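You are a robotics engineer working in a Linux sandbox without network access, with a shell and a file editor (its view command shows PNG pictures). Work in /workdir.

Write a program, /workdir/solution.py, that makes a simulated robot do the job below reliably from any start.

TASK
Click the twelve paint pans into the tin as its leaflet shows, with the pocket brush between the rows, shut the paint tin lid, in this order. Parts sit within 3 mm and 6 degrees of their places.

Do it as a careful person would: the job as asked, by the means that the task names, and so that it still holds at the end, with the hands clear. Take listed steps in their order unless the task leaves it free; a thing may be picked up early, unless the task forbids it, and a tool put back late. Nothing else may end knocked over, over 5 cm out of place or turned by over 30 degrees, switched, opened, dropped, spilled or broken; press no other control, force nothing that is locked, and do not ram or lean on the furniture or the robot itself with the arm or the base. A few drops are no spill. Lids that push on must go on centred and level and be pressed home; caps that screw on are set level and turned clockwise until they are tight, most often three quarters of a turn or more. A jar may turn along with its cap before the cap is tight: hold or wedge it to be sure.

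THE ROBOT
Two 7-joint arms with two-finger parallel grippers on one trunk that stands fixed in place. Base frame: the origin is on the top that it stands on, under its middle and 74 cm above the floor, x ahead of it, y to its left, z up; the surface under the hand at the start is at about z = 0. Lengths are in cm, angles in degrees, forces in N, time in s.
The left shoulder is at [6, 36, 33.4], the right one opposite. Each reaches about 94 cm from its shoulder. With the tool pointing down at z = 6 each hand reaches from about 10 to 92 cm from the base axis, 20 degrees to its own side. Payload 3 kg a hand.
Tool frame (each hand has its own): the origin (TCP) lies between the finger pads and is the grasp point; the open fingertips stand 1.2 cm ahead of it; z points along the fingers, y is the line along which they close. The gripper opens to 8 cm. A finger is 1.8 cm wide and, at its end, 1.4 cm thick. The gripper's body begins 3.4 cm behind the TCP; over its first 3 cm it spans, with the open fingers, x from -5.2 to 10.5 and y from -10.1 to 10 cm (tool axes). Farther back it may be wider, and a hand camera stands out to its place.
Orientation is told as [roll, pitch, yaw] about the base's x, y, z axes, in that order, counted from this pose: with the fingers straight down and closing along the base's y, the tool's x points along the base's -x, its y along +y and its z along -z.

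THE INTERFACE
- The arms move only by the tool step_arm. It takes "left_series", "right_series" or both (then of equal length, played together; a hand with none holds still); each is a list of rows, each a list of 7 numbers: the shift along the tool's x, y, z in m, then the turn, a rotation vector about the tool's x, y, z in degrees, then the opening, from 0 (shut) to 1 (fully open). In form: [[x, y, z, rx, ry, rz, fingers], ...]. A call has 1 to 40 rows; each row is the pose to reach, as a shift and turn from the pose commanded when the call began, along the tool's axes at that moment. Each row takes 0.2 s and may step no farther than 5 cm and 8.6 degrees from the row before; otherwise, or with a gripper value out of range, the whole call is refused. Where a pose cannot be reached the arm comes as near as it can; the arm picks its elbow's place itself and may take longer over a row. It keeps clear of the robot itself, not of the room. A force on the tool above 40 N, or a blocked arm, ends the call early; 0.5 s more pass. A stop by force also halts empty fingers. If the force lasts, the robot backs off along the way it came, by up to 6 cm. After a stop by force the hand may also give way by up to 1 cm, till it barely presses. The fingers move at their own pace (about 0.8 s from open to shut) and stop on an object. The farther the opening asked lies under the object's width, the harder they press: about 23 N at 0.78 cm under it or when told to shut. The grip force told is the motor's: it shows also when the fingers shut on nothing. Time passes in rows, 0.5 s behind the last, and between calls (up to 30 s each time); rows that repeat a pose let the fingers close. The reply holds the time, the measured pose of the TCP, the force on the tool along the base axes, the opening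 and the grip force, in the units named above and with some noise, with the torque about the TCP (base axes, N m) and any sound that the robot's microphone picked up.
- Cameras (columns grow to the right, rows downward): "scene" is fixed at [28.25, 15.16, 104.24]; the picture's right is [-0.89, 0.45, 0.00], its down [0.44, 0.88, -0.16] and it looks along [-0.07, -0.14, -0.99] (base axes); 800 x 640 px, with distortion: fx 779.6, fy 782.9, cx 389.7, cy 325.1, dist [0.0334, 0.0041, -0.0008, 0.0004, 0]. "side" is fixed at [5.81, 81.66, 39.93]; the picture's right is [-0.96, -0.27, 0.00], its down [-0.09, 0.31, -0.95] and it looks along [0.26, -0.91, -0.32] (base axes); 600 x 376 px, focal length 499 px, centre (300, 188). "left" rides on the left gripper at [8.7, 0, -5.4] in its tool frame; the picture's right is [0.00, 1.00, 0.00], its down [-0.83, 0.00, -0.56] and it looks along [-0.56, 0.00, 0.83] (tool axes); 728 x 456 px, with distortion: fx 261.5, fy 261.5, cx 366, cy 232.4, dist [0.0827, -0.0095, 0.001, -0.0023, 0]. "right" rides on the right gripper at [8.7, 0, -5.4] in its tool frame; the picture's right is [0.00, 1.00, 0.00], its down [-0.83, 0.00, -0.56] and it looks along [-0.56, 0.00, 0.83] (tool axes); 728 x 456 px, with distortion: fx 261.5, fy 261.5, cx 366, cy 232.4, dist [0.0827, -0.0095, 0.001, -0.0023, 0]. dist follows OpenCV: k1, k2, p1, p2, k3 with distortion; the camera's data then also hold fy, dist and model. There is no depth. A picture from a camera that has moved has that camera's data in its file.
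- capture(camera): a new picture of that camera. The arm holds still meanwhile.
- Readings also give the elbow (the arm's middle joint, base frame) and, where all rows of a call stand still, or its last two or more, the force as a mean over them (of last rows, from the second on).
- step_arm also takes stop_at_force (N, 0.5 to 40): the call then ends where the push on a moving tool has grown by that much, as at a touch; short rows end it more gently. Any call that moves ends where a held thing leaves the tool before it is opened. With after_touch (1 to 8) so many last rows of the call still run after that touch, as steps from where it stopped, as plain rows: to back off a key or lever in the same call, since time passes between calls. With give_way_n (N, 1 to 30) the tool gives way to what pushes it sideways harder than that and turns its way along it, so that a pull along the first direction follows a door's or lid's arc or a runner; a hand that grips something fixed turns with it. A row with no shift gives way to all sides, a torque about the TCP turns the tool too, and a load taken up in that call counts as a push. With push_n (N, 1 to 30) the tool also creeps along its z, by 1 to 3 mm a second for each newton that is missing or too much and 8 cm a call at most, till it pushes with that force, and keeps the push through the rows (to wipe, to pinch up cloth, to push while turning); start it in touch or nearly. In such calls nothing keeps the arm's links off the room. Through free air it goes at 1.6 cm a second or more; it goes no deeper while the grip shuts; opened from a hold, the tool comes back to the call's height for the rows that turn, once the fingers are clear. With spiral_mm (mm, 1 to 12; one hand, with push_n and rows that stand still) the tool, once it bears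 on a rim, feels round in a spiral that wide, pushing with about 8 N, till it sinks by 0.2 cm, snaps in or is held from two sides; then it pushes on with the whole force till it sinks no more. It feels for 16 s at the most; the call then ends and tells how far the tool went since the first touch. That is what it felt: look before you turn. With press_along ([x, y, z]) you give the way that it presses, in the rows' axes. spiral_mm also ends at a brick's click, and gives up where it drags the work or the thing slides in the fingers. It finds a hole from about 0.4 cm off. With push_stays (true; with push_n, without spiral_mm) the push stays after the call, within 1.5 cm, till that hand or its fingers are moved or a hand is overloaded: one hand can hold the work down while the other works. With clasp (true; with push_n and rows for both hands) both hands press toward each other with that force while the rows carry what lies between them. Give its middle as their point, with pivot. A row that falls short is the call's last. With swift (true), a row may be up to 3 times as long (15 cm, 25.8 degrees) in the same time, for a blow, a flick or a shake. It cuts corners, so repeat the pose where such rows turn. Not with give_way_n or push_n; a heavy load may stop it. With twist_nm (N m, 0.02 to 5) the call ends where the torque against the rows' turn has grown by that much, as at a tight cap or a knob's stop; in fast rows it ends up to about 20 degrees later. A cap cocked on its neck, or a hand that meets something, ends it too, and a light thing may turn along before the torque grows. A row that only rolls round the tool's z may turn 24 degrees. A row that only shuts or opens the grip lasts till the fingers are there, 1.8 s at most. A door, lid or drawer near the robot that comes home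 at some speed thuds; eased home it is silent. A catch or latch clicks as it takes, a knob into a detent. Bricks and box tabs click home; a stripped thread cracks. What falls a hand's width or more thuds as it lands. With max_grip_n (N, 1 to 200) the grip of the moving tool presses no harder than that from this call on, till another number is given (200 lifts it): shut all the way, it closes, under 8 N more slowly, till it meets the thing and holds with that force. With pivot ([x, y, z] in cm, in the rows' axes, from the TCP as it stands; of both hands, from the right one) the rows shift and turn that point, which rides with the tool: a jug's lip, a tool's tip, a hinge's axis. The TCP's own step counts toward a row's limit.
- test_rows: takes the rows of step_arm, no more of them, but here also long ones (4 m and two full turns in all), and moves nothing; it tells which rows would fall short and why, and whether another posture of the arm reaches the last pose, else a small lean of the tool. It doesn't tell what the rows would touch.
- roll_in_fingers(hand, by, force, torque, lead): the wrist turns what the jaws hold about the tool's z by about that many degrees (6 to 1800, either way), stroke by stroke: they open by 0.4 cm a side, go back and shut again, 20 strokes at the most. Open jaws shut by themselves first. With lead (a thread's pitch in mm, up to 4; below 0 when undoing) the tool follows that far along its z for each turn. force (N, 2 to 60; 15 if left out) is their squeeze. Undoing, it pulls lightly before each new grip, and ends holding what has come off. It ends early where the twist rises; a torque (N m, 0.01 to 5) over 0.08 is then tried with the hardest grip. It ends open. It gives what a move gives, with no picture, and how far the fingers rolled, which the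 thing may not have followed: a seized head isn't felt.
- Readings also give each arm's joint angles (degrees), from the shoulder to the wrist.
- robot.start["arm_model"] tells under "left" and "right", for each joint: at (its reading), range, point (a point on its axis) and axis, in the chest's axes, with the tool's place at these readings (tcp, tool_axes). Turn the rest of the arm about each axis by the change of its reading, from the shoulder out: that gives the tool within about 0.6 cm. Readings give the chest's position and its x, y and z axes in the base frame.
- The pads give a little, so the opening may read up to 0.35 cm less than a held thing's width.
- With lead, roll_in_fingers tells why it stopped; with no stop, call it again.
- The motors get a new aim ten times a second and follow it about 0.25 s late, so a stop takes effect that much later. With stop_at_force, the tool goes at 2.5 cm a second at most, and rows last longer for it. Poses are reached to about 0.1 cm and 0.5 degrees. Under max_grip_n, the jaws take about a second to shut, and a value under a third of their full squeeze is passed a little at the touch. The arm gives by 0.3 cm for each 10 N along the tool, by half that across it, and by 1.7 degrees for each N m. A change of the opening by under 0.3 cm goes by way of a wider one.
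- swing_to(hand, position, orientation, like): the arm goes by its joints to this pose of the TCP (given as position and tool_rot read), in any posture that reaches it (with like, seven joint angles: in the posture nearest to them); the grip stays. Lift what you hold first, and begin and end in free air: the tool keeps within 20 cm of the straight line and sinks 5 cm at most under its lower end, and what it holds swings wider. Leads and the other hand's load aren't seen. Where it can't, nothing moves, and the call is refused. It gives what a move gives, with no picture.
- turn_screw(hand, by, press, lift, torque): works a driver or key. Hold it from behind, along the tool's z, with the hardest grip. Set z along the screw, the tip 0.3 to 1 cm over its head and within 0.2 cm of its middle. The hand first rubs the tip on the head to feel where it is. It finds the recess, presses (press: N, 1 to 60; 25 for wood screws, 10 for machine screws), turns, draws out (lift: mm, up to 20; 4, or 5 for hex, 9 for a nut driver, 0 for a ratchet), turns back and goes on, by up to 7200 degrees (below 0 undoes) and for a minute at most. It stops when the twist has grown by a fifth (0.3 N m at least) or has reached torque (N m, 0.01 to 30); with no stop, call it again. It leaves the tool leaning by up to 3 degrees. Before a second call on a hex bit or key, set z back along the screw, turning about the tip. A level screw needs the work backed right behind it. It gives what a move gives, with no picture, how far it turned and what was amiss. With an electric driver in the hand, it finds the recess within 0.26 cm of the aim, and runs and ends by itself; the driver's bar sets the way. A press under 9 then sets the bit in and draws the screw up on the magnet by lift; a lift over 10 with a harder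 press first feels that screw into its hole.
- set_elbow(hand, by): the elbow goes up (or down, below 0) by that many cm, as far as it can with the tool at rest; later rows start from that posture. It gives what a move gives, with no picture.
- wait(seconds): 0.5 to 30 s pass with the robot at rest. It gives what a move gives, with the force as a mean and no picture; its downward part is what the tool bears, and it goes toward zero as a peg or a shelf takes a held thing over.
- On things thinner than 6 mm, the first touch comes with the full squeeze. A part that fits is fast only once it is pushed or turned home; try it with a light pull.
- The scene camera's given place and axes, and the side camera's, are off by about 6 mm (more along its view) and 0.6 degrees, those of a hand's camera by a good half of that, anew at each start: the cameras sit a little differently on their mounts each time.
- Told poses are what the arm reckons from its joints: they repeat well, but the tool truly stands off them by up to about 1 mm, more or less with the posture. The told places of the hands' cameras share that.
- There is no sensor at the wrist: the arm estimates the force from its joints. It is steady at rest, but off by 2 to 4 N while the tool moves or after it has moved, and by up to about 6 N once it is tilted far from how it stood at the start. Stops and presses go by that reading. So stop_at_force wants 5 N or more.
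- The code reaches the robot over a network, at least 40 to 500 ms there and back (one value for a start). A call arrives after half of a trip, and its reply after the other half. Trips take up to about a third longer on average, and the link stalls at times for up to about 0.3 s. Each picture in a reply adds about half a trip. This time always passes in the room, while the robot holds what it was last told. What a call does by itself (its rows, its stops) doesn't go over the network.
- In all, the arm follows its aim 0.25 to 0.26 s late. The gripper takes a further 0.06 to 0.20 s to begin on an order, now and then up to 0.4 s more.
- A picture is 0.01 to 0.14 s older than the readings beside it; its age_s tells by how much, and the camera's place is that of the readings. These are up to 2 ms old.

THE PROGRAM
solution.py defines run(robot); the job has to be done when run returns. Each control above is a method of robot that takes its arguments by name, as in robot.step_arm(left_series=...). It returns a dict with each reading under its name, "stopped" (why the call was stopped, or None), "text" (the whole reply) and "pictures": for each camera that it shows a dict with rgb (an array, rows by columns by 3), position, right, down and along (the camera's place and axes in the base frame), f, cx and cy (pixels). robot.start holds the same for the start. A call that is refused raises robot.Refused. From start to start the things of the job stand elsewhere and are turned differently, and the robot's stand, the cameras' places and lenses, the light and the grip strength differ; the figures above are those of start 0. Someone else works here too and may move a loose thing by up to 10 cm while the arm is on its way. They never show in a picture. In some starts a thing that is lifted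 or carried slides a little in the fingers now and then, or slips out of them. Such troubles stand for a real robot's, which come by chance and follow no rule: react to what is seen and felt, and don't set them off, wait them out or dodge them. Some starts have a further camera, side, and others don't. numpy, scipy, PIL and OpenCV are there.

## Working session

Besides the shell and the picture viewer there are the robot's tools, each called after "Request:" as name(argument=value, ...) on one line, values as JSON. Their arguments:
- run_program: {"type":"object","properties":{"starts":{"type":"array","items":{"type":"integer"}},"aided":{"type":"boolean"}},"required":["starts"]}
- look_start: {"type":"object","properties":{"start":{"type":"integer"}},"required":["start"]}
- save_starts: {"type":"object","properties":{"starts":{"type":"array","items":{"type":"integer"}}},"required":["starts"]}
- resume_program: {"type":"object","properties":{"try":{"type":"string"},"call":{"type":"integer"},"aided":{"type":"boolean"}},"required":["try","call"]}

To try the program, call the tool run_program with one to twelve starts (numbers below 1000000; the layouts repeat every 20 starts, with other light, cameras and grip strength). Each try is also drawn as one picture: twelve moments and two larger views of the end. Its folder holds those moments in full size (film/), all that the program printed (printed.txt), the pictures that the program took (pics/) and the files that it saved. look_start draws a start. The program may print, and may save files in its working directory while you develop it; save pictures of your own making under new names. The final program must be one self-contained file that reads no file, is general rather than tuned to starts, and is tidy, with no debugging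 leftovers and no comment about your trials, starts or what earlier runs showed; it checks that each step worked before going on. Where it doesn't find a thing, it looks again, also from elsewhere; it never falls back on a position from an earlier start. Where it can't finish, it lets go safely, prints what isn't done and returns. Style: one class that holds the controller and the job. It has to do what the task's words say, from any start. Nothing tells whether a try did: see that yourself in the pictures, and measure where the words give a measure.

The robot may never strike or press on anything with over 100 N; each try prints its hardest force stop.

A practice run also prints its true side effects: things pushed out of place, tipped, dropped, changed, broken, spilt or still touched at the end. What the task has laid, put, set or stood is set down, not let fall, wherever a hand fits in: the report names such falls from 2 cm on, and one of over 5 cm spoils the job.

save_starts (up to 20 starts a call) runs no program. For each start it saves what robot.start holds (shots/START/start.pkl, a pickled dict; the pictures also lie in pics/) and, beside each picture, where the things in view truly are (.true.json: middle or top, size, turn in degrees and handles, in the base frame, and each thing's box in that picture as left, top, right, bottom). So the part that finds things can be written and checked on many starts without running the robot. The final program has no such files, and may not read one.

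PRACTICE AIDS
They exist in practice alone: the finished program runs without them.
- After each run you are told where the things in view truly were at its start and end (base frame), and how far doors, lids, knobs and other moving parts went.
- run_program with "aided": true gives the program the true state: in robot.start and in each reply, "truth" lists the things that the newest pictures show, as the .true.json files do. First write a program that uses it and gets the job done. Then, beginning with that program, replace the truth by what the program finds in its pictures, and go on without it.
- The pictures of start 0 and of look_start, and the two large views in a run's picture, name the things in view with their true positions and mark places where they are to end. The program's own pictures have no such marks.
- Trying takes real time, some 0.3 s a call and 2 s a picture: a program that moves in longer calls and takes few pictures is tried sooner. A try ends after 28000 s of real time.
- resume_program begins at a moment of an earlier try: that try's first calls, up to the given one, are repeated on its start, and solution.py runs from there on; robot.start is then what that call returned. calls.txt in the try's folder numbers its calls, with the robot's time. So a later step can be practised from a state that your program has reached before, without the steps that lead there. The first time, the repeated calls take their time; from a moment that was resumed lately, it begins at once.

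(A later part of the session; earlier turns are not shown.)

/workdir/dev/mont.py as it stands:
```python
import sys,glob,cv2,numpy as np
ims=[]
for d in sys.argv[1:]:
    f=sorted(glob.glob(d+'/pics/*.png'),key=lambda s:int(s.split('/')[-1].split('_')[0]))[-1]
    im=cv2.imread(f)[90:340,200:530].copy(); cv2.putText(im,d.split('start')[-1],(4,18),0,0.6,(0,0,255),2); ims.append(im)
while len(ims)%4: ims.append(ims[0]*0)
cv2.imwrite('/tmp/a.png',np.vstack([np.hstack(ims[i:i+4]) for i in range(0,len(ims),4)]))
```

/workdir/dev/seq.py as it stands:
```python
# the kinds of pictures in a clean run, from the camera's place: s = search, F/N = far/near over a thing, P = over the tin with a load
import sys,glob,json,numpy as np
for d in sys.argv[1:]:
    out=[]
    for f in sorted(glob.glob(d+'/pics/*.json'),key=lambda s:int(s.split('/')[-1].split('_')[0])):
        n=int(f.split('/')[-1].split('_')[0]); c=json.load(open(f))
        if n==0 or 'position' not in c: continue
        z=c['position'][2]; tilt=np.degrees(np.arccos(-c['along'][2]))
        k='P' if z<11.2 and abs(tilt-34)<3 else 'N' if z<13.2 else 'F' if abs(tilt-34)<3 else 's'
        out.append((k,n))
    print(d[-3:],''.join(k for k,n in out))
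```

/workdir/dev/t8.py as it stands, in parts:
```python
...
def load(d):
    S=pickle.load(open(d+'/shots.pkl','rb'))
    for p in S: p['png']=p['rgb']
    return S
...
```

Request:
run_program(starts=[7001,7022,7044,7067,7090,7112,7134,7155,7177,7198])

```text
start 7001: the program ran to its end; ended at 504 s after 353 calls; force stops 0; side effects: none; picture: runs/043_start7001/film.png
truly, at the start (base frame, cm): pocket brush middle [40.5, -23.5, 1.3], turned -90.0 degrees; yellow paint pan middle [33.0, -17.0, 1.4], turned -94.0 degrees; orange paint pan middle [25.0, 16.0, 1.4], turned -92.0 degrees; red paint pan middle [23.1, -27.2, 1.4], turned -167.0 degrees; pink paint pan middle [32.0, 20.7, 1.4], turned 94.0 degrees; purple paint pan middle [25.0, 10.0, 1.4], turned -98.0 degrees; blue paint pan middle [33.0, -23.0, 1.4], turned -88.0 degrees; teal paint pan middle [33.0, 16.0, 1.4], turned -89.0 degrees; green paint pan middle [25.0, -17.0, 1.4], turned -97.0 degrees; beige paint pan middle [33.0, 10.0, 1.4], turned -95.0 degrees; brown paint pan middle [33.0, -29.0, 1.4], turned -82.0 degrees; grey paint pan middle [25.0, -23.0, 1.4], turned -91.0 degrees; black paint pan middle [25.0, 22.0, 1.4], turned -86.0 degrees; paint tin lid middle [40.3, -3.5, 6.3], turned to 125.0 degrees (shut 0.0, open 125.0); paint tin leaflet middle [63.3, 2.2, 13.3], turned -90.0 degrees; paint tin drawing board middle [35.0, -3.5, 0.7], turned -90.0 degrees
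truly, at the end (base frame, cm): pocket brush middle [30.6, -3.5, 1.7], turned -90.0 degrees; yellow paint pan middle [33.4, 2.0, 1.8], turned 90.0 degrees; orange paint pan middle [33.4, -0.2, 1.8], turned -91.0 degrees; red paint pan middle [33.4, -2.4, 1.8], turned -89.0 degrees; pink paint pan middle [33.4, -4.6, 1.8], turned 90.0 degrees; purple paint pan middle [33.4, -6.8, 1.8], turned -90.0 degrees; blue paint pan middle [33.4, -9.1, 1.8], turned -89.0 degrees; teal paint pan middle [27.8, 2.0, 1.8], turned -90.0 degrees; green paint pan middle [27.8, -0.2, 1.8], turned -90.0 degrees; beige paint pan middle [27.8, -2.4, 1.8], turned -90.0 degrees; brown paint pan middle [27.8, -4.6, 1.8], turned -90.0 degrees; grey paint pan middle [27.8, -6.9, 1.8], turned -90.0 degrees; black paint pan middle [27.8, -9.1, 1.8], turned -90.0 degrees; paint tin lid middle [30.5, -3.5, 2.6], turned to -0.0 degrees (shut 0.0, open 125.0); door lever middle [77.2, 71.2, 28.1], turned to -0.0 degrees (shut 0.0, open 40.0)
truly, parts that move: paint tin lid turns from 0 (shut) to 125 (open) degrees: 125 at the start, -0 to 125 on the way, -0 at the end; door lever turns from 0 (shut) to 40 (open) degrees: -0 at the start, -0 to -0 on the way, -0 at the end
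The tin is filled and shut.

start 7022: the program ran to its end; ended at 521 s after 361 calls; force stops 0; side effects: none; picture: runs/043_start7022/film.png
truly, at the start (base frame, cm): pocket brush middle [42.0, -25.1, 1.3], turned -22.0 degrees; yellow paint pan middle [34.8, -16.7, 1.4], turned -179.0 degrees; orange paint pan middle [25.0, 16.0, 1.4], turned -92.0 degrees; red paint pan middle [25.2, -27.8, 1.4], turned 88.0 degrees; pink paint pan middle [33.0, 22.0, 1.4], turned -83.0 degrees; purple paint pan middle [25.7, 8.2, 1.4], turned -154.0 degrees; blue paint pan middle [33.0, -23.0, 1.4], turned -88.0 degrees; teal paint pan middle [33.0, 16.0, 1.4], turned -89.0 degrees; green paint pan middle [25.0, -17.0, 1.4], turned -97.0 degrees; beige paint pan middle [33.0, 10.0, 1.4], turned -95.0 degrees; brown paint pan middle [33.0, -29.0, 1.4], turned -82.0 degrees; grey paint pan middle [25.0, -23.0, 1.4], turned -91.0 degrees; black paint pan middle [25.7, 20.8, 1.4], turned -56.0 degrees; paint tin lid middle [40.3, -3.5, 6.3], turned to 125.0 degrees (shut 0.0, open 125.0); paint tin leaflet middle [62.5, -1.1, 13.3], turned -93.0 degrees; paint tin drawing board middle [35.0, -3.5, 0.7], turned -90.0 degrees
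truly, at the end (base frame, cm): pocket brush middle [30.6, -3.5, 1.7], turned -90.0 degrees; yellow paint pan middle [33.4, 2.0, 1.8], turned -90.0 degrees; orange paint pan middle [33.4, -0.2, 1.8], turned -90.0 degrees; red paint pan middle [33.4, -2.4, 1.8], turned 90.0 degrees; pink paint pan middle [33.4, -4.6, 1.8], turned -90.0 degrees; purple paint pan middle [33.4, -6.8, 1.8], turned -90.0 degrees; blue paint pan middle [33.4, -9.1, 1.8], turned -90.0 degrees; teal paint pan middle [27.8, 2.0, 1.8], turned -90.0 degrees; green paint pan middle [27.8, -0.2, 1.8], turned 89.0 degrees; beige paint pan middle [27.8, -2.4, 1.8], turned -90.0 degrees; brown paint pan middle [27.8, -4.6, 1.8], turned -90.0 degrees; grey paint pan middle [27.8, -6.8, 1.8], turned -90.0 degrees; black paint pan middle [27.8, -9.1, 1.8], turned -90.0 degrees; paint tin lid middle [30.5, -3.5, 2.6], turned to -0.0 degrees (shut 0.0, open 125.0)
truly, parts that move: paint tin lid turns from 0 (shut) to 125 (open) degrees: 125 at the start, -0 to 125 on the way, -0 at the end
The tin is filled and shut.

start 7044: the program ran to its end; ended at 562 s after 384 calls; force stops 0; side effects: none; picture: runs/043_start7044/film.png
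truly, at the start (base frame, cm): pocket brush middle [40.5, -23.5, 1.3], turned -90.0 degrees; yellow paint pan middle [32.8, -18.9, 1.4], turned -117.0 degrees; orange paint pan middle [26.9, 14.4, 1.4], turned 23.0 degrees; red paint pan middle [25.0, -29.0, 1.4], turned -85.0 degrees; pink paint pan middle [33.0, 22.0, 1.4], turned -83.0 degrees; purple paint pan middle [25.0, 10.0, 1.4], turned -98.0 degrees; blue paint pan middle [33.0, -23.0, 1.4], turned -88.0 degrees; teal paint pan middle [33.0, 16.0, 1.4], turned -89.0 degrees; green paint pan middle [25.0, -17.0, 1.4], turned -97.0 degrees; beige paint pan middle [33.0, 10.0, 1.4], turned -95.0 degrees; brown paint pan middle [34.5, -30.0, 1.4], turned -138.0 degrees; grey paint pan middle [25.0, -23.0, 1.4], turned -91.0 degrees; black paint pan middle [26.0, 22.9, 1.4], turned 12.0 degrees; paint tin lid middle [40.3, -3.5, 6.3], turned to 125.0 degrees (shut 0.0, open 125.0); paint tin leaflet middle [61.7, 3.3, 13.3], turned -91.0 degrees; paint tin drawing board middle [35.0, -3.5, 0.7], turned -90.0 degrees
truly, at the end (base frame, cm): pocket brush middle [30.5, -3.7, 1.7], turned -90.0 degrees; yellow paint pan middle [33.4, 2.0, 1.8], turned -90.0 degrees; orange paint pan middle [33.4, -0.2, 1.8], turned -90.0 degrees; red paint pan middle [33.4, -2.4, 1.8], turned -90.0 degrees; pink paint pan middle [33.4, -4.6, 1.8], turned -90.0 degrees; purple paint pan middle [33.4, -6.9, 1.8], turned -90.0 degrees; blue paint pan middle [33.4, -9.1, 1.8], turned -90.0 degrees; teal paint pan middle [27.8, 2.0, 1.8], turned -90.0 degrees; green paint pan middle [27.8, -0.2, 1.8], turned -90.0 degrees; beige paint pan middle [27.8, -2.4, 1.8], turned -89.0 degrees; brown paint pan middle [27.8, -4.7,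 1.8], turned -90.0 degrees; grey paint pan middle [27.8, -6.9, 1.8], turned -89.0 degrees; black paint pan middle [27.8, -9.1, 1.8], turned -90.0 degrees; paint tin lid middle [30.5, -3.5, 2.6], turned to -0.0 degrees (shut 0.0, open 125.0)
truly, parts that move: paint tin lid turns from 0 (shut) to 125 (open) degrees: 125 at the start, -0 to 125 on the way, -0 at the end
The tin is filled and shut.

start 7067: the program ran to its end; ended at 628 s after 360 calls; force stops 0; side effects: none; picture: runs/043_start7067/film.png
truly, at the start (base frame, cm): pocket brush middle [40.5, -23.5, 1.3], turned -90.0 degrees; yellow paint pan middle [33.0, -17.0, 1.4], turned -94.0 degrees; orange paint pan middle [25.0, 16.0, 1.4], turned -92.0 degrees; red paint pan middle [25.0, -29.0, 1.4], turned -85.0 degrees; pink paint pan middle [33.0, 22.0, 1.4], turned -83.0 degrees; purple paint pan middle [23.4, 8.4, 1.4], turned -142.0 degrees; blue paint pan middle [33.0, -23.0, 1.4], turned -88.0 degrees; teal paint pan middle [33.0, 16.0, 1.4], turned -89.0 degrees; green paint pan middle [25.0, -17.0, 1.4], turned -97.0 degrees; beige paint pan middle [33.0, 10.0, 1.4], turned -95.0 degrees; brown paint pan middle [33.0, -29.0, 1.4], turned -82.0 degrees; grey paint pan middle [25.0, -23.0, 1.4], turned -91.0 degrees; black paint pan middle [25.0, 22.0, 1.4], turned -86.0 degrees; paint tin lid middle [40.3, -3.5, 6.3], turned to 125.0 degrees (shut 0.0, open 125.0); paint tin leaflet middle [61.3, -5.4, 13.3], turned -90.0 degrees; paint tin drawing board middle [35.0, -3.5, 0.7], turned -90.0 degrees
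truly, at the end (base frame, cm): pocket brush middle [30.5, -3.5, 1.7], turned -90.0 degrees; yellow paint pan middle [33.4, 2.0, 1.8], turned 91.0 degrees; orange paint pan middle [33.4, -0.2, 1.8], turned -90.0 degrees; red paint pan middle [33.4, -2.4, 1.8], turned -90.0 degrees; pink paint pan middle [33.4, -4.6, 1.8], turned -90.0 degrees; purple paint pan middle [33.4, -6.8, 1.8], turned -90.0 degrees; blue paint pan middle [33.4, -9.1, 1.8], turned 90.0 degrees; teal paint pan middle [27.8, 2.0, 1.8], turned -90.0 degrees; green paint pan middle [27.8, -0.2, 1.8], turned -89.0 degrees; beige paint pan middle [27.8, -2.4, 1.8], turned -88.0 degrees; brown paint pan middle [27.8, -4.6, 1.8], turned -90.0 degrees; grey paint pan middle [27.8, -6.9, 1.8], turned -90.0 degrees; black paint pan middle [27.8, -9.1, 1.8], turned -90.0 degrees; paint tin lid middle [30.5, -3.5, 2.6], turned to -0.0 degrees (shut 0.0, open 125.0)
truly, parts that move: paint tin lid turns from 0 (shut) to 125 (open) degrees: 125 at the start, -0 to 125 on the way, -0 at the end
The tin is filled and shut.

start 7090: the program ran to its end; ended at 592 s after 405 calls; force stops 0; side effects: none; picture: runs/043_start7090/film.png
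truly, at the start (base frame, cm): pocket brush middle [40.5, -23.5, 1.3], turned -90.0 degrees; yellow paint pan middle [32.8, -15.8, 1.4], turned -95.0 degrees; orange paint pan middle [25.0, 16.0, 1.4], turned -92.0 degrees; red paint pan middle [25.0, -29.0, 1.4], turned -85.0 degrees; pink paint pan middle [34.2, 21.2, 1.4], turned 46.0 degrees; purple paint pan middle [25.0, 10.0, 1.4], turned -98.0 degrees; blue paint pan middle [33.0, -23.0, 1.4], turned -88.0 degrees; teal paint pan middle [33.0, 16.0, 1.4], turned -89.0 degrees; green paint pan middle [25.0, -17.0, 1.4], turned -97.0 degrees; beige paint pan middle [33.0, 10.0, 1.4], turned -95.0 degrees; brown paint pan middle [33.0, -29.0, 1.4], turned -82.0 degrees; grey paint pan middle [25.0, -23.0, 1.4], turned -91.0 degrees; black paint pan middle [26.8, 22.6, 1.4], turned -90.0 degrees; paint tin lid middle [40.3, -3.5, 6.3], turned to 125.0 degrees (shut 0.0, open 125.0); paint tin leaflet middle [62.7, -2.1, 13.3], turned -92.0 degrees; paint tin drawing board middle [35.0, -3.5, 0.7], turned -90.0 degrees
truly, at the end (base frame, cm): pocket brush middle [30.6, -3.6, 1.7], turned -90.0 degrees; yellow paint pan middle [33.4, 2.0, 1.8], turned 90.0 degrees; orange paint pan middle [33.4, -0.2, 1.8], turned -90.0 degrees; red paint pan middle [33.4, -2.4, 1.8], turned -90.0 degrees; pink paint pan middle [33.4, -4.6, 1.8], turned -91.0 degrees; purple paint pan middle [33.4, -6.8, 1.8], turned -91.0 degrees; blue paint pan middle [33.4, -9.1, 1.8], turned -90.0 degrees; teal paint pan middle [27.8, 2.0, 1.8], turned -90.0 degrees; green paint pan middle [27.8, -0.2, 1.8], turned -90.0 degrees; beige paint pan middle [27.8, -2.4, 1.8], turned -90.0 degrees; brown paint pan middle [27.8, -4.6, 1.8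], turned -90.0 degrees; grey paint pan middle [27.8, -6.8, 1.8], turned -90.0 degrees; black paint pan middle [27.8, -9.1, 1.8], turned -90.0 degrees; paint tin lid middle [30.5, -3.5, 2.6], turned to -0.0 degrees (shut 0.0, open 125.0)
truly, parts that move: paint tin lid turns from 0 (shut) to 125 (open) degrees: 125 at the start, -0 to 125 on the way, -0 at the end
The tin is filled and shut.

start 7112: the program ran to its end; ended at 552 s after 363 calls; force stops 0; side effects: none; picture: runs/043_start7112/film.png
truly, at the start (base frame, cm): pocket brush middle [40.5, -23.5, 1.3], turned -90.0 degrees; yellow paint pan middle [33.0, -17.0, 1.4], turned -94.0 degrees; orange paint pan middle [23.8, 16.0, 1.4], turned -150.0 degrees; red paint pan middle [25.0, -29.0, 1.4], turned -85.0 degrees; pink paint pan middle [33.0, 22.0, 1.4], turned -83.0 degrees; purple paint pan middle [25.0, 10.0, 1.4], turned -98.0 degrees; blue paint pan middle [33.0, -23.0, 1.4], turned -88.0 degrees; teal paint pan middle [33.0, 16.0, 1.4], turned -89.0 degrees; green paint pan middle [25.0, -17.0, 1.4], turned -97.0 degrees; beige paint pan middle [33.0, 10.0, 1.4], turned -95.0 degrees; brown paint pan middle [33.0, -29.0, 1.4], turned -82.0 degrees; grey paint pan middle [25.0, -23.0, 1.4], turned -91.0 degrees; black paint pan middle [25.0, 22.0, 1.4], turned -86.0 degrees; paint tin lid middle [40.3, -3.5, 6.3], turned to 125.0 degrees (shut 0.0, open 125.0); paint tin leaflet middle [62.7, -3.4, 13.3], turned -90.0 degrees; paint tin drawing board middle [35.0, -3.5, 0.7], turned -90.0 degrees
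truly, at the end (base frame, cm): pocket brush middle [30.6, -3.5, 1.7], turned -90.0 degrees; yellow paint pan middle [33.4, 2.0, 1.8], turned 91.0 degrees; orange paint pan middle [33.4, -0.2, 1.8], turned 90.0 degrees; red paint pan middle [33.4, -2.4, 1.8], turned -89.0 degrees; pink paint pan middle [33.4, -4.6, 1.8], turned -90.0 degrees; purple paint pan middle [33.4, -6.9, 1.8], turned -90.0 degrees; blue paint pan middle [33.4, -9.1, 1.8], turned -90.0 degrees; teal paint pan middle [27.8, 2.0, 1.8], turned -90.0 degrees; green paint pan middle [27.8, -0.2, 1.8], turned -90.0 degrees; beige paint pan middle [27.8, -2.4, 1.8], turned -90.0 degrees; brown paint pan middle [27.8, -4.6, 1.8], turned -90.0 degrees; grey paint pan middle [27.8, -6.9, 1.8], turned -90.0 degrees; black paint pan middle [27.8, -9.1, 1.8], turned -90.0 degrees; paint tin lid middle [30.5, -3.5, 2.6], turned to -0.0 degrees (shut 0.0, open 125.0)
truly, parts that move: paint tin lid turns from 0 (shut) to 125 (open) degrees: 125 at the start, -0 to 125 on the way, -0 at the end
The tin is filled and shut.

start 7134: the program ran to its end; ended at 589 s after 355 calls; force stops 0; side effects: none; picture: runs/043_start7134/film.png
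truly, at the start (base frame, cm): pocket brush middle [40.5, -23.5, 1.3], turned -90.0 degrees; yellow paint pan middle [33.0, -17.0, 1.4], turned -94.0 degrees; orange paint pan middle [24.4, 14.0, 1.4], turned 177.0 degrees; red paint pan middle [25.0, -29.0, 1.4], turned -85.0 degrees; pink paint pan middle [33.0, 22.0, 1.4], turned -83.0 degrees; purple paint pan middle [25.0, 10.0, 1.4], turned -98.0 degrees; blue paint pan middle [33.0, -23.0, 1.4], turned -88.0 degrees; teal paint pan middle [33.0, 16.0, 1.4], turned -89.0 degrees; green paint pan middle [25.0, -17.0, 1.4], turned -97.0 degrees; beige paint pan middle [33.0, 10.0, 1.4], turned -95.0 degrees; brown paint pan middle [33.0, -29.0, 1.4], turned -82.0 degrees; grey paint pan middle [23.7, -24.6, 1.4], turned 84.0 degrees; black paint pan middle [25.0, 22.0, 1.4], turned -86.0 degrees; paint tin lid middle [40.3, -3.5, 6.3], turned to 125.0 degrees (shut 0.0, open 125.0); paint tin leaflet middle [62.0, -3.5, 13.3], turned -90.0 degrees
truly, at the end (base frame, cm): pocket brush middle [30.6, -3.5, 1.7], turned -90.0 degrees; yellow paint pan middle [33.4, 2.0, 1.8], turned 90.0 degrees; orange paint pan middle [33.4, -0.2, 1.8], turned 89.0 degrees; red paint pan middle [33.4, -2.4, 1.8], turned -90.0 degrees; pink paint pan middle [33.4, -4.6, 1.8], turned -90.0 degrees; purple paint pan middle [33.4, -6.8, 1.8], turned -90.0 degrees; blue paint pan middle [33.4, -9.1, 1.8], turned -90.0 degrees; teal paint pan middle [27.8, 2.0, 1.8], turned -90.0 degrees; green paint pan middle [27.8, -0.2, 1.8], turned -91.0 degrees; beige paint pan middle [27.8, -2.4, 1.8], turned -90.0 degrees; brown paint pan middle [27.8, -4.6, 1.8], turned -89.0 degrees; grey paint pan middle [27.8, -6.8, 1.8], turned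 91.0 degrees; black paint pan middle [27.8, -9.1, 1.8], turned -90.0 degrees; paint tin lid middle [30.5, -3.5, 2.6], turned to -0.0 degrees (shut 0.0, open 125.0); door lever middle [77.2, 71.1, 28.1], turned to -0.0 degrees (shut 0.0, open 40.0)
truly, parts that move: paint tin lid turns from 0 (shut) to 125 (open) degrees: 125 at the start, -0 to 125 on the way, -0 at the end; door lever turns from 0 (shut) to 40 (open) degrees: -0 at the start, -0 to -0 on the way, -0 at the end
The tin is filled and shut.

start 7155: the program ran to its end; ended at 485 s after 371 calls; force stops 0; side effects: none; picture: runs/043_start7155/film.png
truly, at the start (base frame, cm): pocket brush middle [40.5, -23.5, 1.3], turned -90.0 degrees; yellow paint pan middle [33.0, -17.0, 1.4], turned -94.0 degrees; orange paint pan middle [25.0, 16.0, 1.4], turned -92.0 degrees; red paint pan middle [25.0, -29.0, 1.4], turned -85.0 degrees; pink paint pan middle [33.0, 22.0, 1.4], turned -83.0 degrees; purple paint pan middle [25.0, 10.0, 1.4], turned -98.0 degrees; blue paint pan middle [33.0, -23.0, 1.4], turned -88.0 degrees; teal paint pan middle [33.0, 16.0, 1.4], turned -89.0 degrees; green paint pan middle [25.0, -17.0, 1.4], turned -97.0 degrees; beige paint pan middle [33.0, 10.0, 1.4], turned -95.0 degrees; brown paint pan middle [34.6, -27.1, 1.4], turned -28.0 degrees; grey paint pan middle [26.8, -21.4, 1.4], turned 11.0 degrees; black paint pan middle [25.0, 22.0, 1.4], turned -86.0 degrees; paint tin lid middle [40.3, -3.5, 6.3], turned to 125.0 degrees (shut 0.0, open 125.0); paint tin leaflet middle [62.6, -4.5, 13.3], turned -91.0 degrees
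truly, at the end (base frame, cm): pocket brush middle [30.6, -3.5, 1.7], turned -90.0 degrees; yellow paint pan middle [33.4, 2.0, 1.8], turned 90.0 degrees; orange paint pan middle [33.4, -0.2, 1.8], turned -90.0 degrees; red paint pan middle [33.4, -2.4, 1.8], turned -89.0 degrees; pink paint pan middle [33.4, -4.6, 1.8], turned -90.0 degrees; purple paint pan middle [33.4, -6.8, 1.8], turned -90.0 degrees; blue paint pan middle [33.4, -9.1, 1.8], turned -90.0 degrees; teal paint pan middle [27.8, 2.0, 1.8], turned -90.0 degrees; green paint pan middle [27.8, -0.2, 1.8], turned -90.0 degrees; beige paint pan middle [27.8, -2.4, 1.8], turned -90.0 degrees; brown paint pan middle [27.8, -4.6, 1.8], turned 90.0 degrees; grey paint pan middle [27.8, -6.8, 1.8], turned 90.0 degrees; black paint pan middle [27.8, -9.1, 1.8], turned -90.0 degrees; paint tin lid middle [30.5, -3.5, 2.6], turned to -0.0 degrees (shut 0.0, open 125.0)
truly, parts that move: paint tin lid turns from 0 (shut) to 125 (open) degrees: 125 at the start, -0 to 125 on the way, -0 at the end
The tin is filled and shut.

start 7177: the program ran to its end; ended at 506 s after 342 calls; force stops 0; side effects: none; picture: runs/043_start7177/film.png
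truly, at the start (base frame, cm): pocket brush middle [40.5, -23.5, 1.3], turned -90.0 degrees; yellow paint pan middle [33.0, -17.0, 1.4], turned -94.0 degrees; orange paint pan middle [26.1, 15.3, 1.4], turned -61.0 degrees; red paint pan middle [25.9, -30.0, 1.4], turned 43.0 degrees; pink paint pan middle [33.0, 22.0, 1.4], turned -83.0 degrees; purple paint pan middle [25.0, 10.0, 1.4], turned -98.0 degrees; blue paint pan middle [33.0, -23.0, 1.4], turned -88.0 degrees; teal paint pan middle [33.0, 16.0, 1.4], turned -89.0 degrees; green paint pan middle [25.7, -16.2, 1.4], turned 80.0 degrees; beige paint pan middle [33.0, 10.0, 1.4], turned -95.0 degrees; brown paint pan middle [31.2, -30.1, 1.4], turned 66.0 degrees; grey paint pan middle [25.0, -23.0, 1.4], turned -91.0 degrees; black paint pan middle [25.0, 22.0, 1.4], turned -86.0 degrees; paint tin lid middle [40.3, -3.5, 6.3], turned to 125.0 degrees (shut 0.0, open 125.0); paint tin leaflet middle [62.9, -5.2, 13.3], turned -90.0 degrees; paint tin drawing board middle [35.0, -3.5, 0.7], turned -90.0 degrees
truly, at the end (base frame, cm): pocket brush middle [30.5, -3.5, 1.7], turned -90.0 degrees; yellow paint pan middle [33.4, 2.1, 1.8], turned 90.0 degrees; orange paint pan middle [33.4, -0.2, 1.8], turned -89.0 degrees; red paint pan middle [33.4, -2.4, 1.8], turned 89.0 degrees; pink paint pan middle [33.4, -4.6, 1.8], turned -88.0 degrees; purple paint pan middle [33.4, -6.8, 1.8], turned -90.0 degrees; blue paint pan middle [33.4, -9.0, 1.8], turned -90.0 degrees; teal paint pan middle [27.8, 2.1, 1.8], turned -90.0 degrees; green paint pan middle [27.8, -0.2, 1.8], turned -90.0 degrees; beige paint pan middle [27.8, -2.4, 1.8], turned -91.0 degrees; brown paint pan middle [27.8, -4.6, 1.8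], turned 90.0 degrees; grey paint pan middle [27.8, -6.8, 1.8], turned -90.0 degrees; black paint pan middle [27.8, -9.0, 1.8], turned -91.0 degrees; paint tin lid middle [30.5, -3.5, 2.6], turned to -0.0 degrees (shut 0.0, open 125.0)
truly, parts that move: paint tin lid turns from 0 (shut) to 125 (open) degrees: 125 at the start, -0 to 125 on the way, -0 at the end
The tin is filled and shut.

start 7198: the program ran to its end; ended at 516 s after 365 calls; force stops 0; side effects: none; picture: runs/043_start7198/film.png
truly, at the start (base frame, cm): pocket brush middle [35.5, -18.5, 1.3], turned -90.0 degrees; yellow paint pan middle [28.0, -12.0, 1.4], turned -94.0 degrees; orange paint pan middle [20.0, 21.0, 1.4], turned -92.0 degrees; red paint pan middle [20.0, -24.0, 1.4], turned -85.0 degrees; pink paint pan middle [28.0, 27.0, 1.4], turned -83.0 degrees; purple paint pan middle [20.0, 15.0, 1.4], turned -98.0 degrees; blue paint pan middle [28.8, -19.7, 1.4], turned 114.0 degrees; teal paint pan middle [28.0, 21.0, 1.4], turned -89.0 degrees; green paint pan middle [18.8, -12.6, 1.4], turned 129.0 degrees; beige paint pan middle [28.0, 15.0, 1.4], turned -95.0 degrees; brown paint pan middle [28.0, -24.0, 1.4], turned -82.0 degrees; grey paint pan middle [20.0, -18.0, 1.4], turned -91.0 degrees; black paint pan middle [20.0, 27.0, 1.4], turned -86.0 degrees; paint tin lid middle [35.3, 1.5, 6.3], turned to 125.0 degrees (shut 0.0, open 125.0); paint tin leaflet middle [58.0, 0.0, 13.3], turned -91.0 degrees
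truly, at the end (base frame, cm): pocket brush middle [25.6, 1.5, 1.7], turned -90.0 degrees; yellow paint pan middle [28.4, 7.1, 1.8], turned 92.0 degrees; orange paint pan middle [28.4, 4.8, 1.8], turned -91.0 degrees; red paint pan middle [28.4, 2.6, 1.8], turned -88.0 degrees; pink paint pan middle [28.4, 0.4, 1.8], turned -90.0 degrees; purple paint pan middle [28.4, -1.8, 1.8], turned -90.0 degrees; blue paint pan middle [28.4, -4.0, 1.8], turned 91.0 degrees; teal paint pan middle [22.8, 7.1, 1.8], turned -88.0 degrees; green paint pan middle [22.8, 4.8, 1.8], turned -90.0 degrees; beige paint pan middle [22.8, 2.6, 1.8], turned -90.0 degrees; brown paint pan middle [22.8, 0.4, 1.8], turned -89.0 degrees; grey paint pan middle [22.8, -1.8, 1.8], turned -90.0 degrees; black paint pan middle [22.8, -4.0, 1.8], turned -90.0 degrees; paint tin lid middle [25.5, 1.5, 2.6], turned to -0.0 degrees (shut 0.0, open 125.0); door lever middle [72.2, 76.2, 28.1], turned to -0.0 degrees (shut 0.0, open 40.0)
truly, parts that move: paint tin lid turns from 0 (shut) to 125 (open) degrees: 125 at the start, -0 to 125 on the way, -0 at the end; door lever turns from 0 (shut) to 40 (open) degrees: -0 at the start, -0 to -0 on the way, -0 at the end
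The tin is filled and shut.
```

```bash
cd /workdir && python dev/mont.py runs/043_* && cp /tmp/a.png /tmp/b.png && python dev/seq.py runs/043_* && cmp solution.py runs/043_start7198/solution.py && echo same; python - <<'E'
import glob,json,numpy as np,cv2
# every unaided moment where a near look at a thing was followed by a search: the near look and the search picture
cells=[]
for d in sorted(glob.glob('runs/039_*')+glob.glob('runs/040_*')+glob.glob('runs/043_*')):
    seq=[]
    for f in sorted(glob.glob(d+'/pics/*.json'),key=lambda s:int(s.split('/')[-1].split('_')[0])):
        n=int(f.split('/')[-1].split('_')[0]); c=json.load(open(f))
        if n==0 or 'position' not in c: continue
        z=c['position'][2]; tilt=np.degrees(np.arccos(-c['along'][2]))
        seq.append(('P' if z<11.2 and abs(tilt-34)<3 else 'N' if z<13.2 else 'F' if abs(tilt-34)<3 else 's',n,f[:-5]+'.png'))
    for i in range(13,len(seq)-4):
        if seq[i][0]=='N' and seq[i+1][0]=='s': print(d[-9:],seq[i][1],seq[i+1][1],'gap',seq[i+1][1]-seq[i][1])
E
```

```text
001 sFFFsFFFsssssFNPFNPFNPFNPFNPFNPFNPFNPFNPFNPFNPsNFNPsFNPss
022 sFFFsFFFsssssFNPFNPFNPFNPFNPFNsFNPFNPFNPFNPFNPFNPFNPsFNsssFNNss
044 sFFFsFFFsssssFNPFNPFNPFNPFNPFNPFNPFNPFNPFNFNPsNFNPssFNPsFNPss
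067 sFFFsFFFsssssFNPFNPFNFNPFNPFNPFNPFNPFNPFNPFNPFNPsNFNPsFNPss
090 sFFFsFFFsssssFNPFNPFNPFNPFNPFNPFNPFNPFNsFNPFNPFNPsNFNPsFNPss
112 sFFFsFFFsssssFNPFNPFNPFNPFNPFNPFNPFNPFNPFNPFNPsNFNPsFNPss
134 sFFFsFFFsssssFNPFNPFNPFNPFNPFNPFNPFNPFNPFNPFNPsNFNPsFNPss
155 sFFFsFFFsssssFNPFNPFNPFNPFNPFNPFNPFNPFNPFNPFNPsNFNPsFNPss
177 sFFFsFFFsssssFNPFNPFNPFNPFNPFNsFNPFNPFNPFNPFNPFNPFNPsFNNss
198 sFFFsFFFsssssFNPFNPFNPFNPFNPFNPFNPFNPFNPFNPFNPssFNPsssFNNssss
same
_start102 334 341 gap 7
_start103 359 372 gap 13
_start107 161 170 gap 9
_start112 256 265 gap 9
_start112 393 402 gap 9
_start118 110 121 gap 11
_start119 342 356 gap 14
_start119 358 367 gap 9
_start119 383 391 gap 8
start7022 184 187 gap 3
start7022 343 350 gap 7
start7090 260 269 gap 9
start7177 184 187 gap 3
start7198 366 374 gap 8
```

View /tmp/b.png

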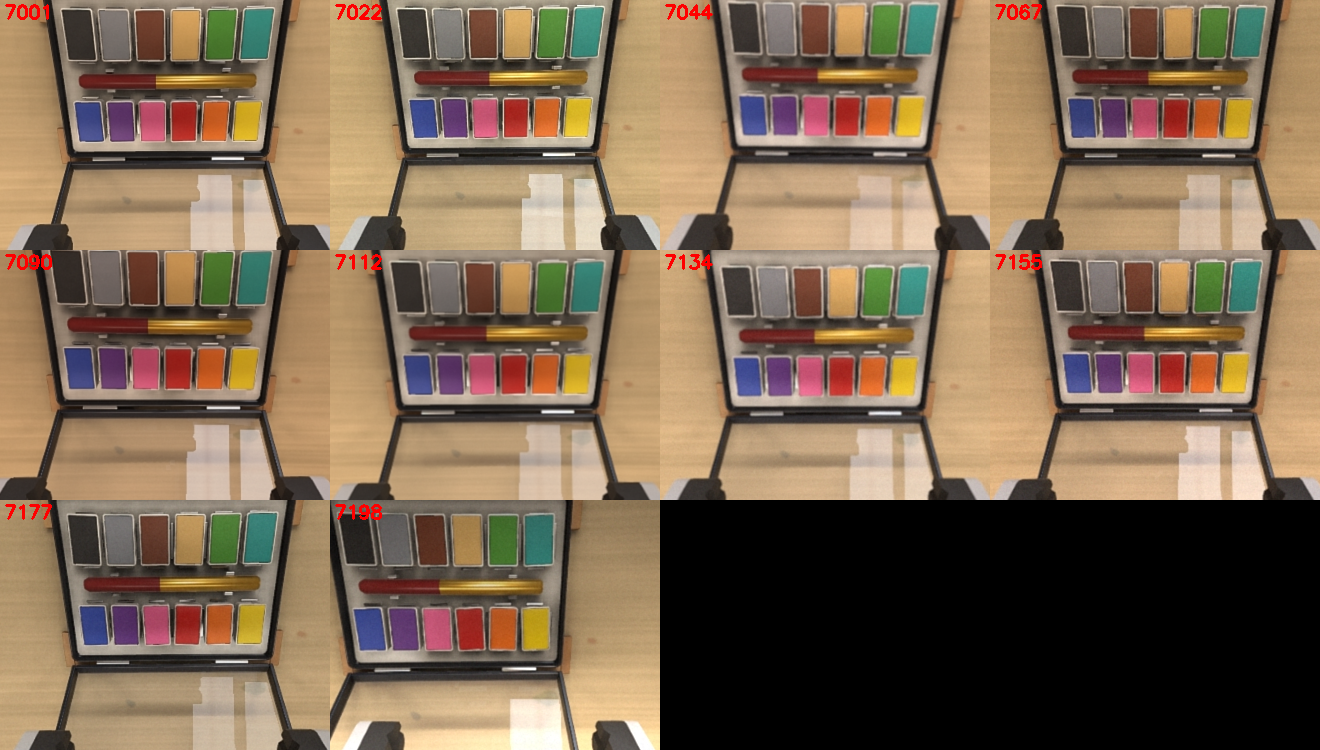

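```bash
cd /workdir && cmp solution.py dev/main.py && cmp solution.py dev/main_v6.py && echo same && wc -l solution.py && cat dev/sheet.py && ls && ls -d */ | head -50
```

```text
same
1242 solution.py
import sys,glob,cv2,numpy as np
# usage: run:first:last (indices among the hand pictures) ...
rows=[]
for a in sys.argv[1:]:
    d,i,j=a.split(':'); d=glob.glob('runs/*_start'+d)[-1]
    fs=[f for f in sorted(glob.glob(d+'/pics/*.png'),key=lambda s:int(s.split('/')[-1].split('_')[0])) if not f.split('/')[-1].startswith('000')]
    for f in fs[int(i):int(j)]:
        im=cv2.resize(cv2.imread(f)[20:420,84:644],(392,280),interpolation=cv2.INTER_AREA); cv2.putText(im,d[-3:]+' '+f.split('/')[-1][:5],(4,18),0,0.6,(0,0,255),2); rows.append(im)
while len(rows)%4: rows.append(rows[0]*0)
cv2.imwrite('/tmp/a.png',np.vstack([np.hstack(rows[i:i+4]) for i in range(0,len(rows),4)]))
dev
pics
runs
shots
solution.py
start0
dev/
pics/
runs/
shots/
start0/
```

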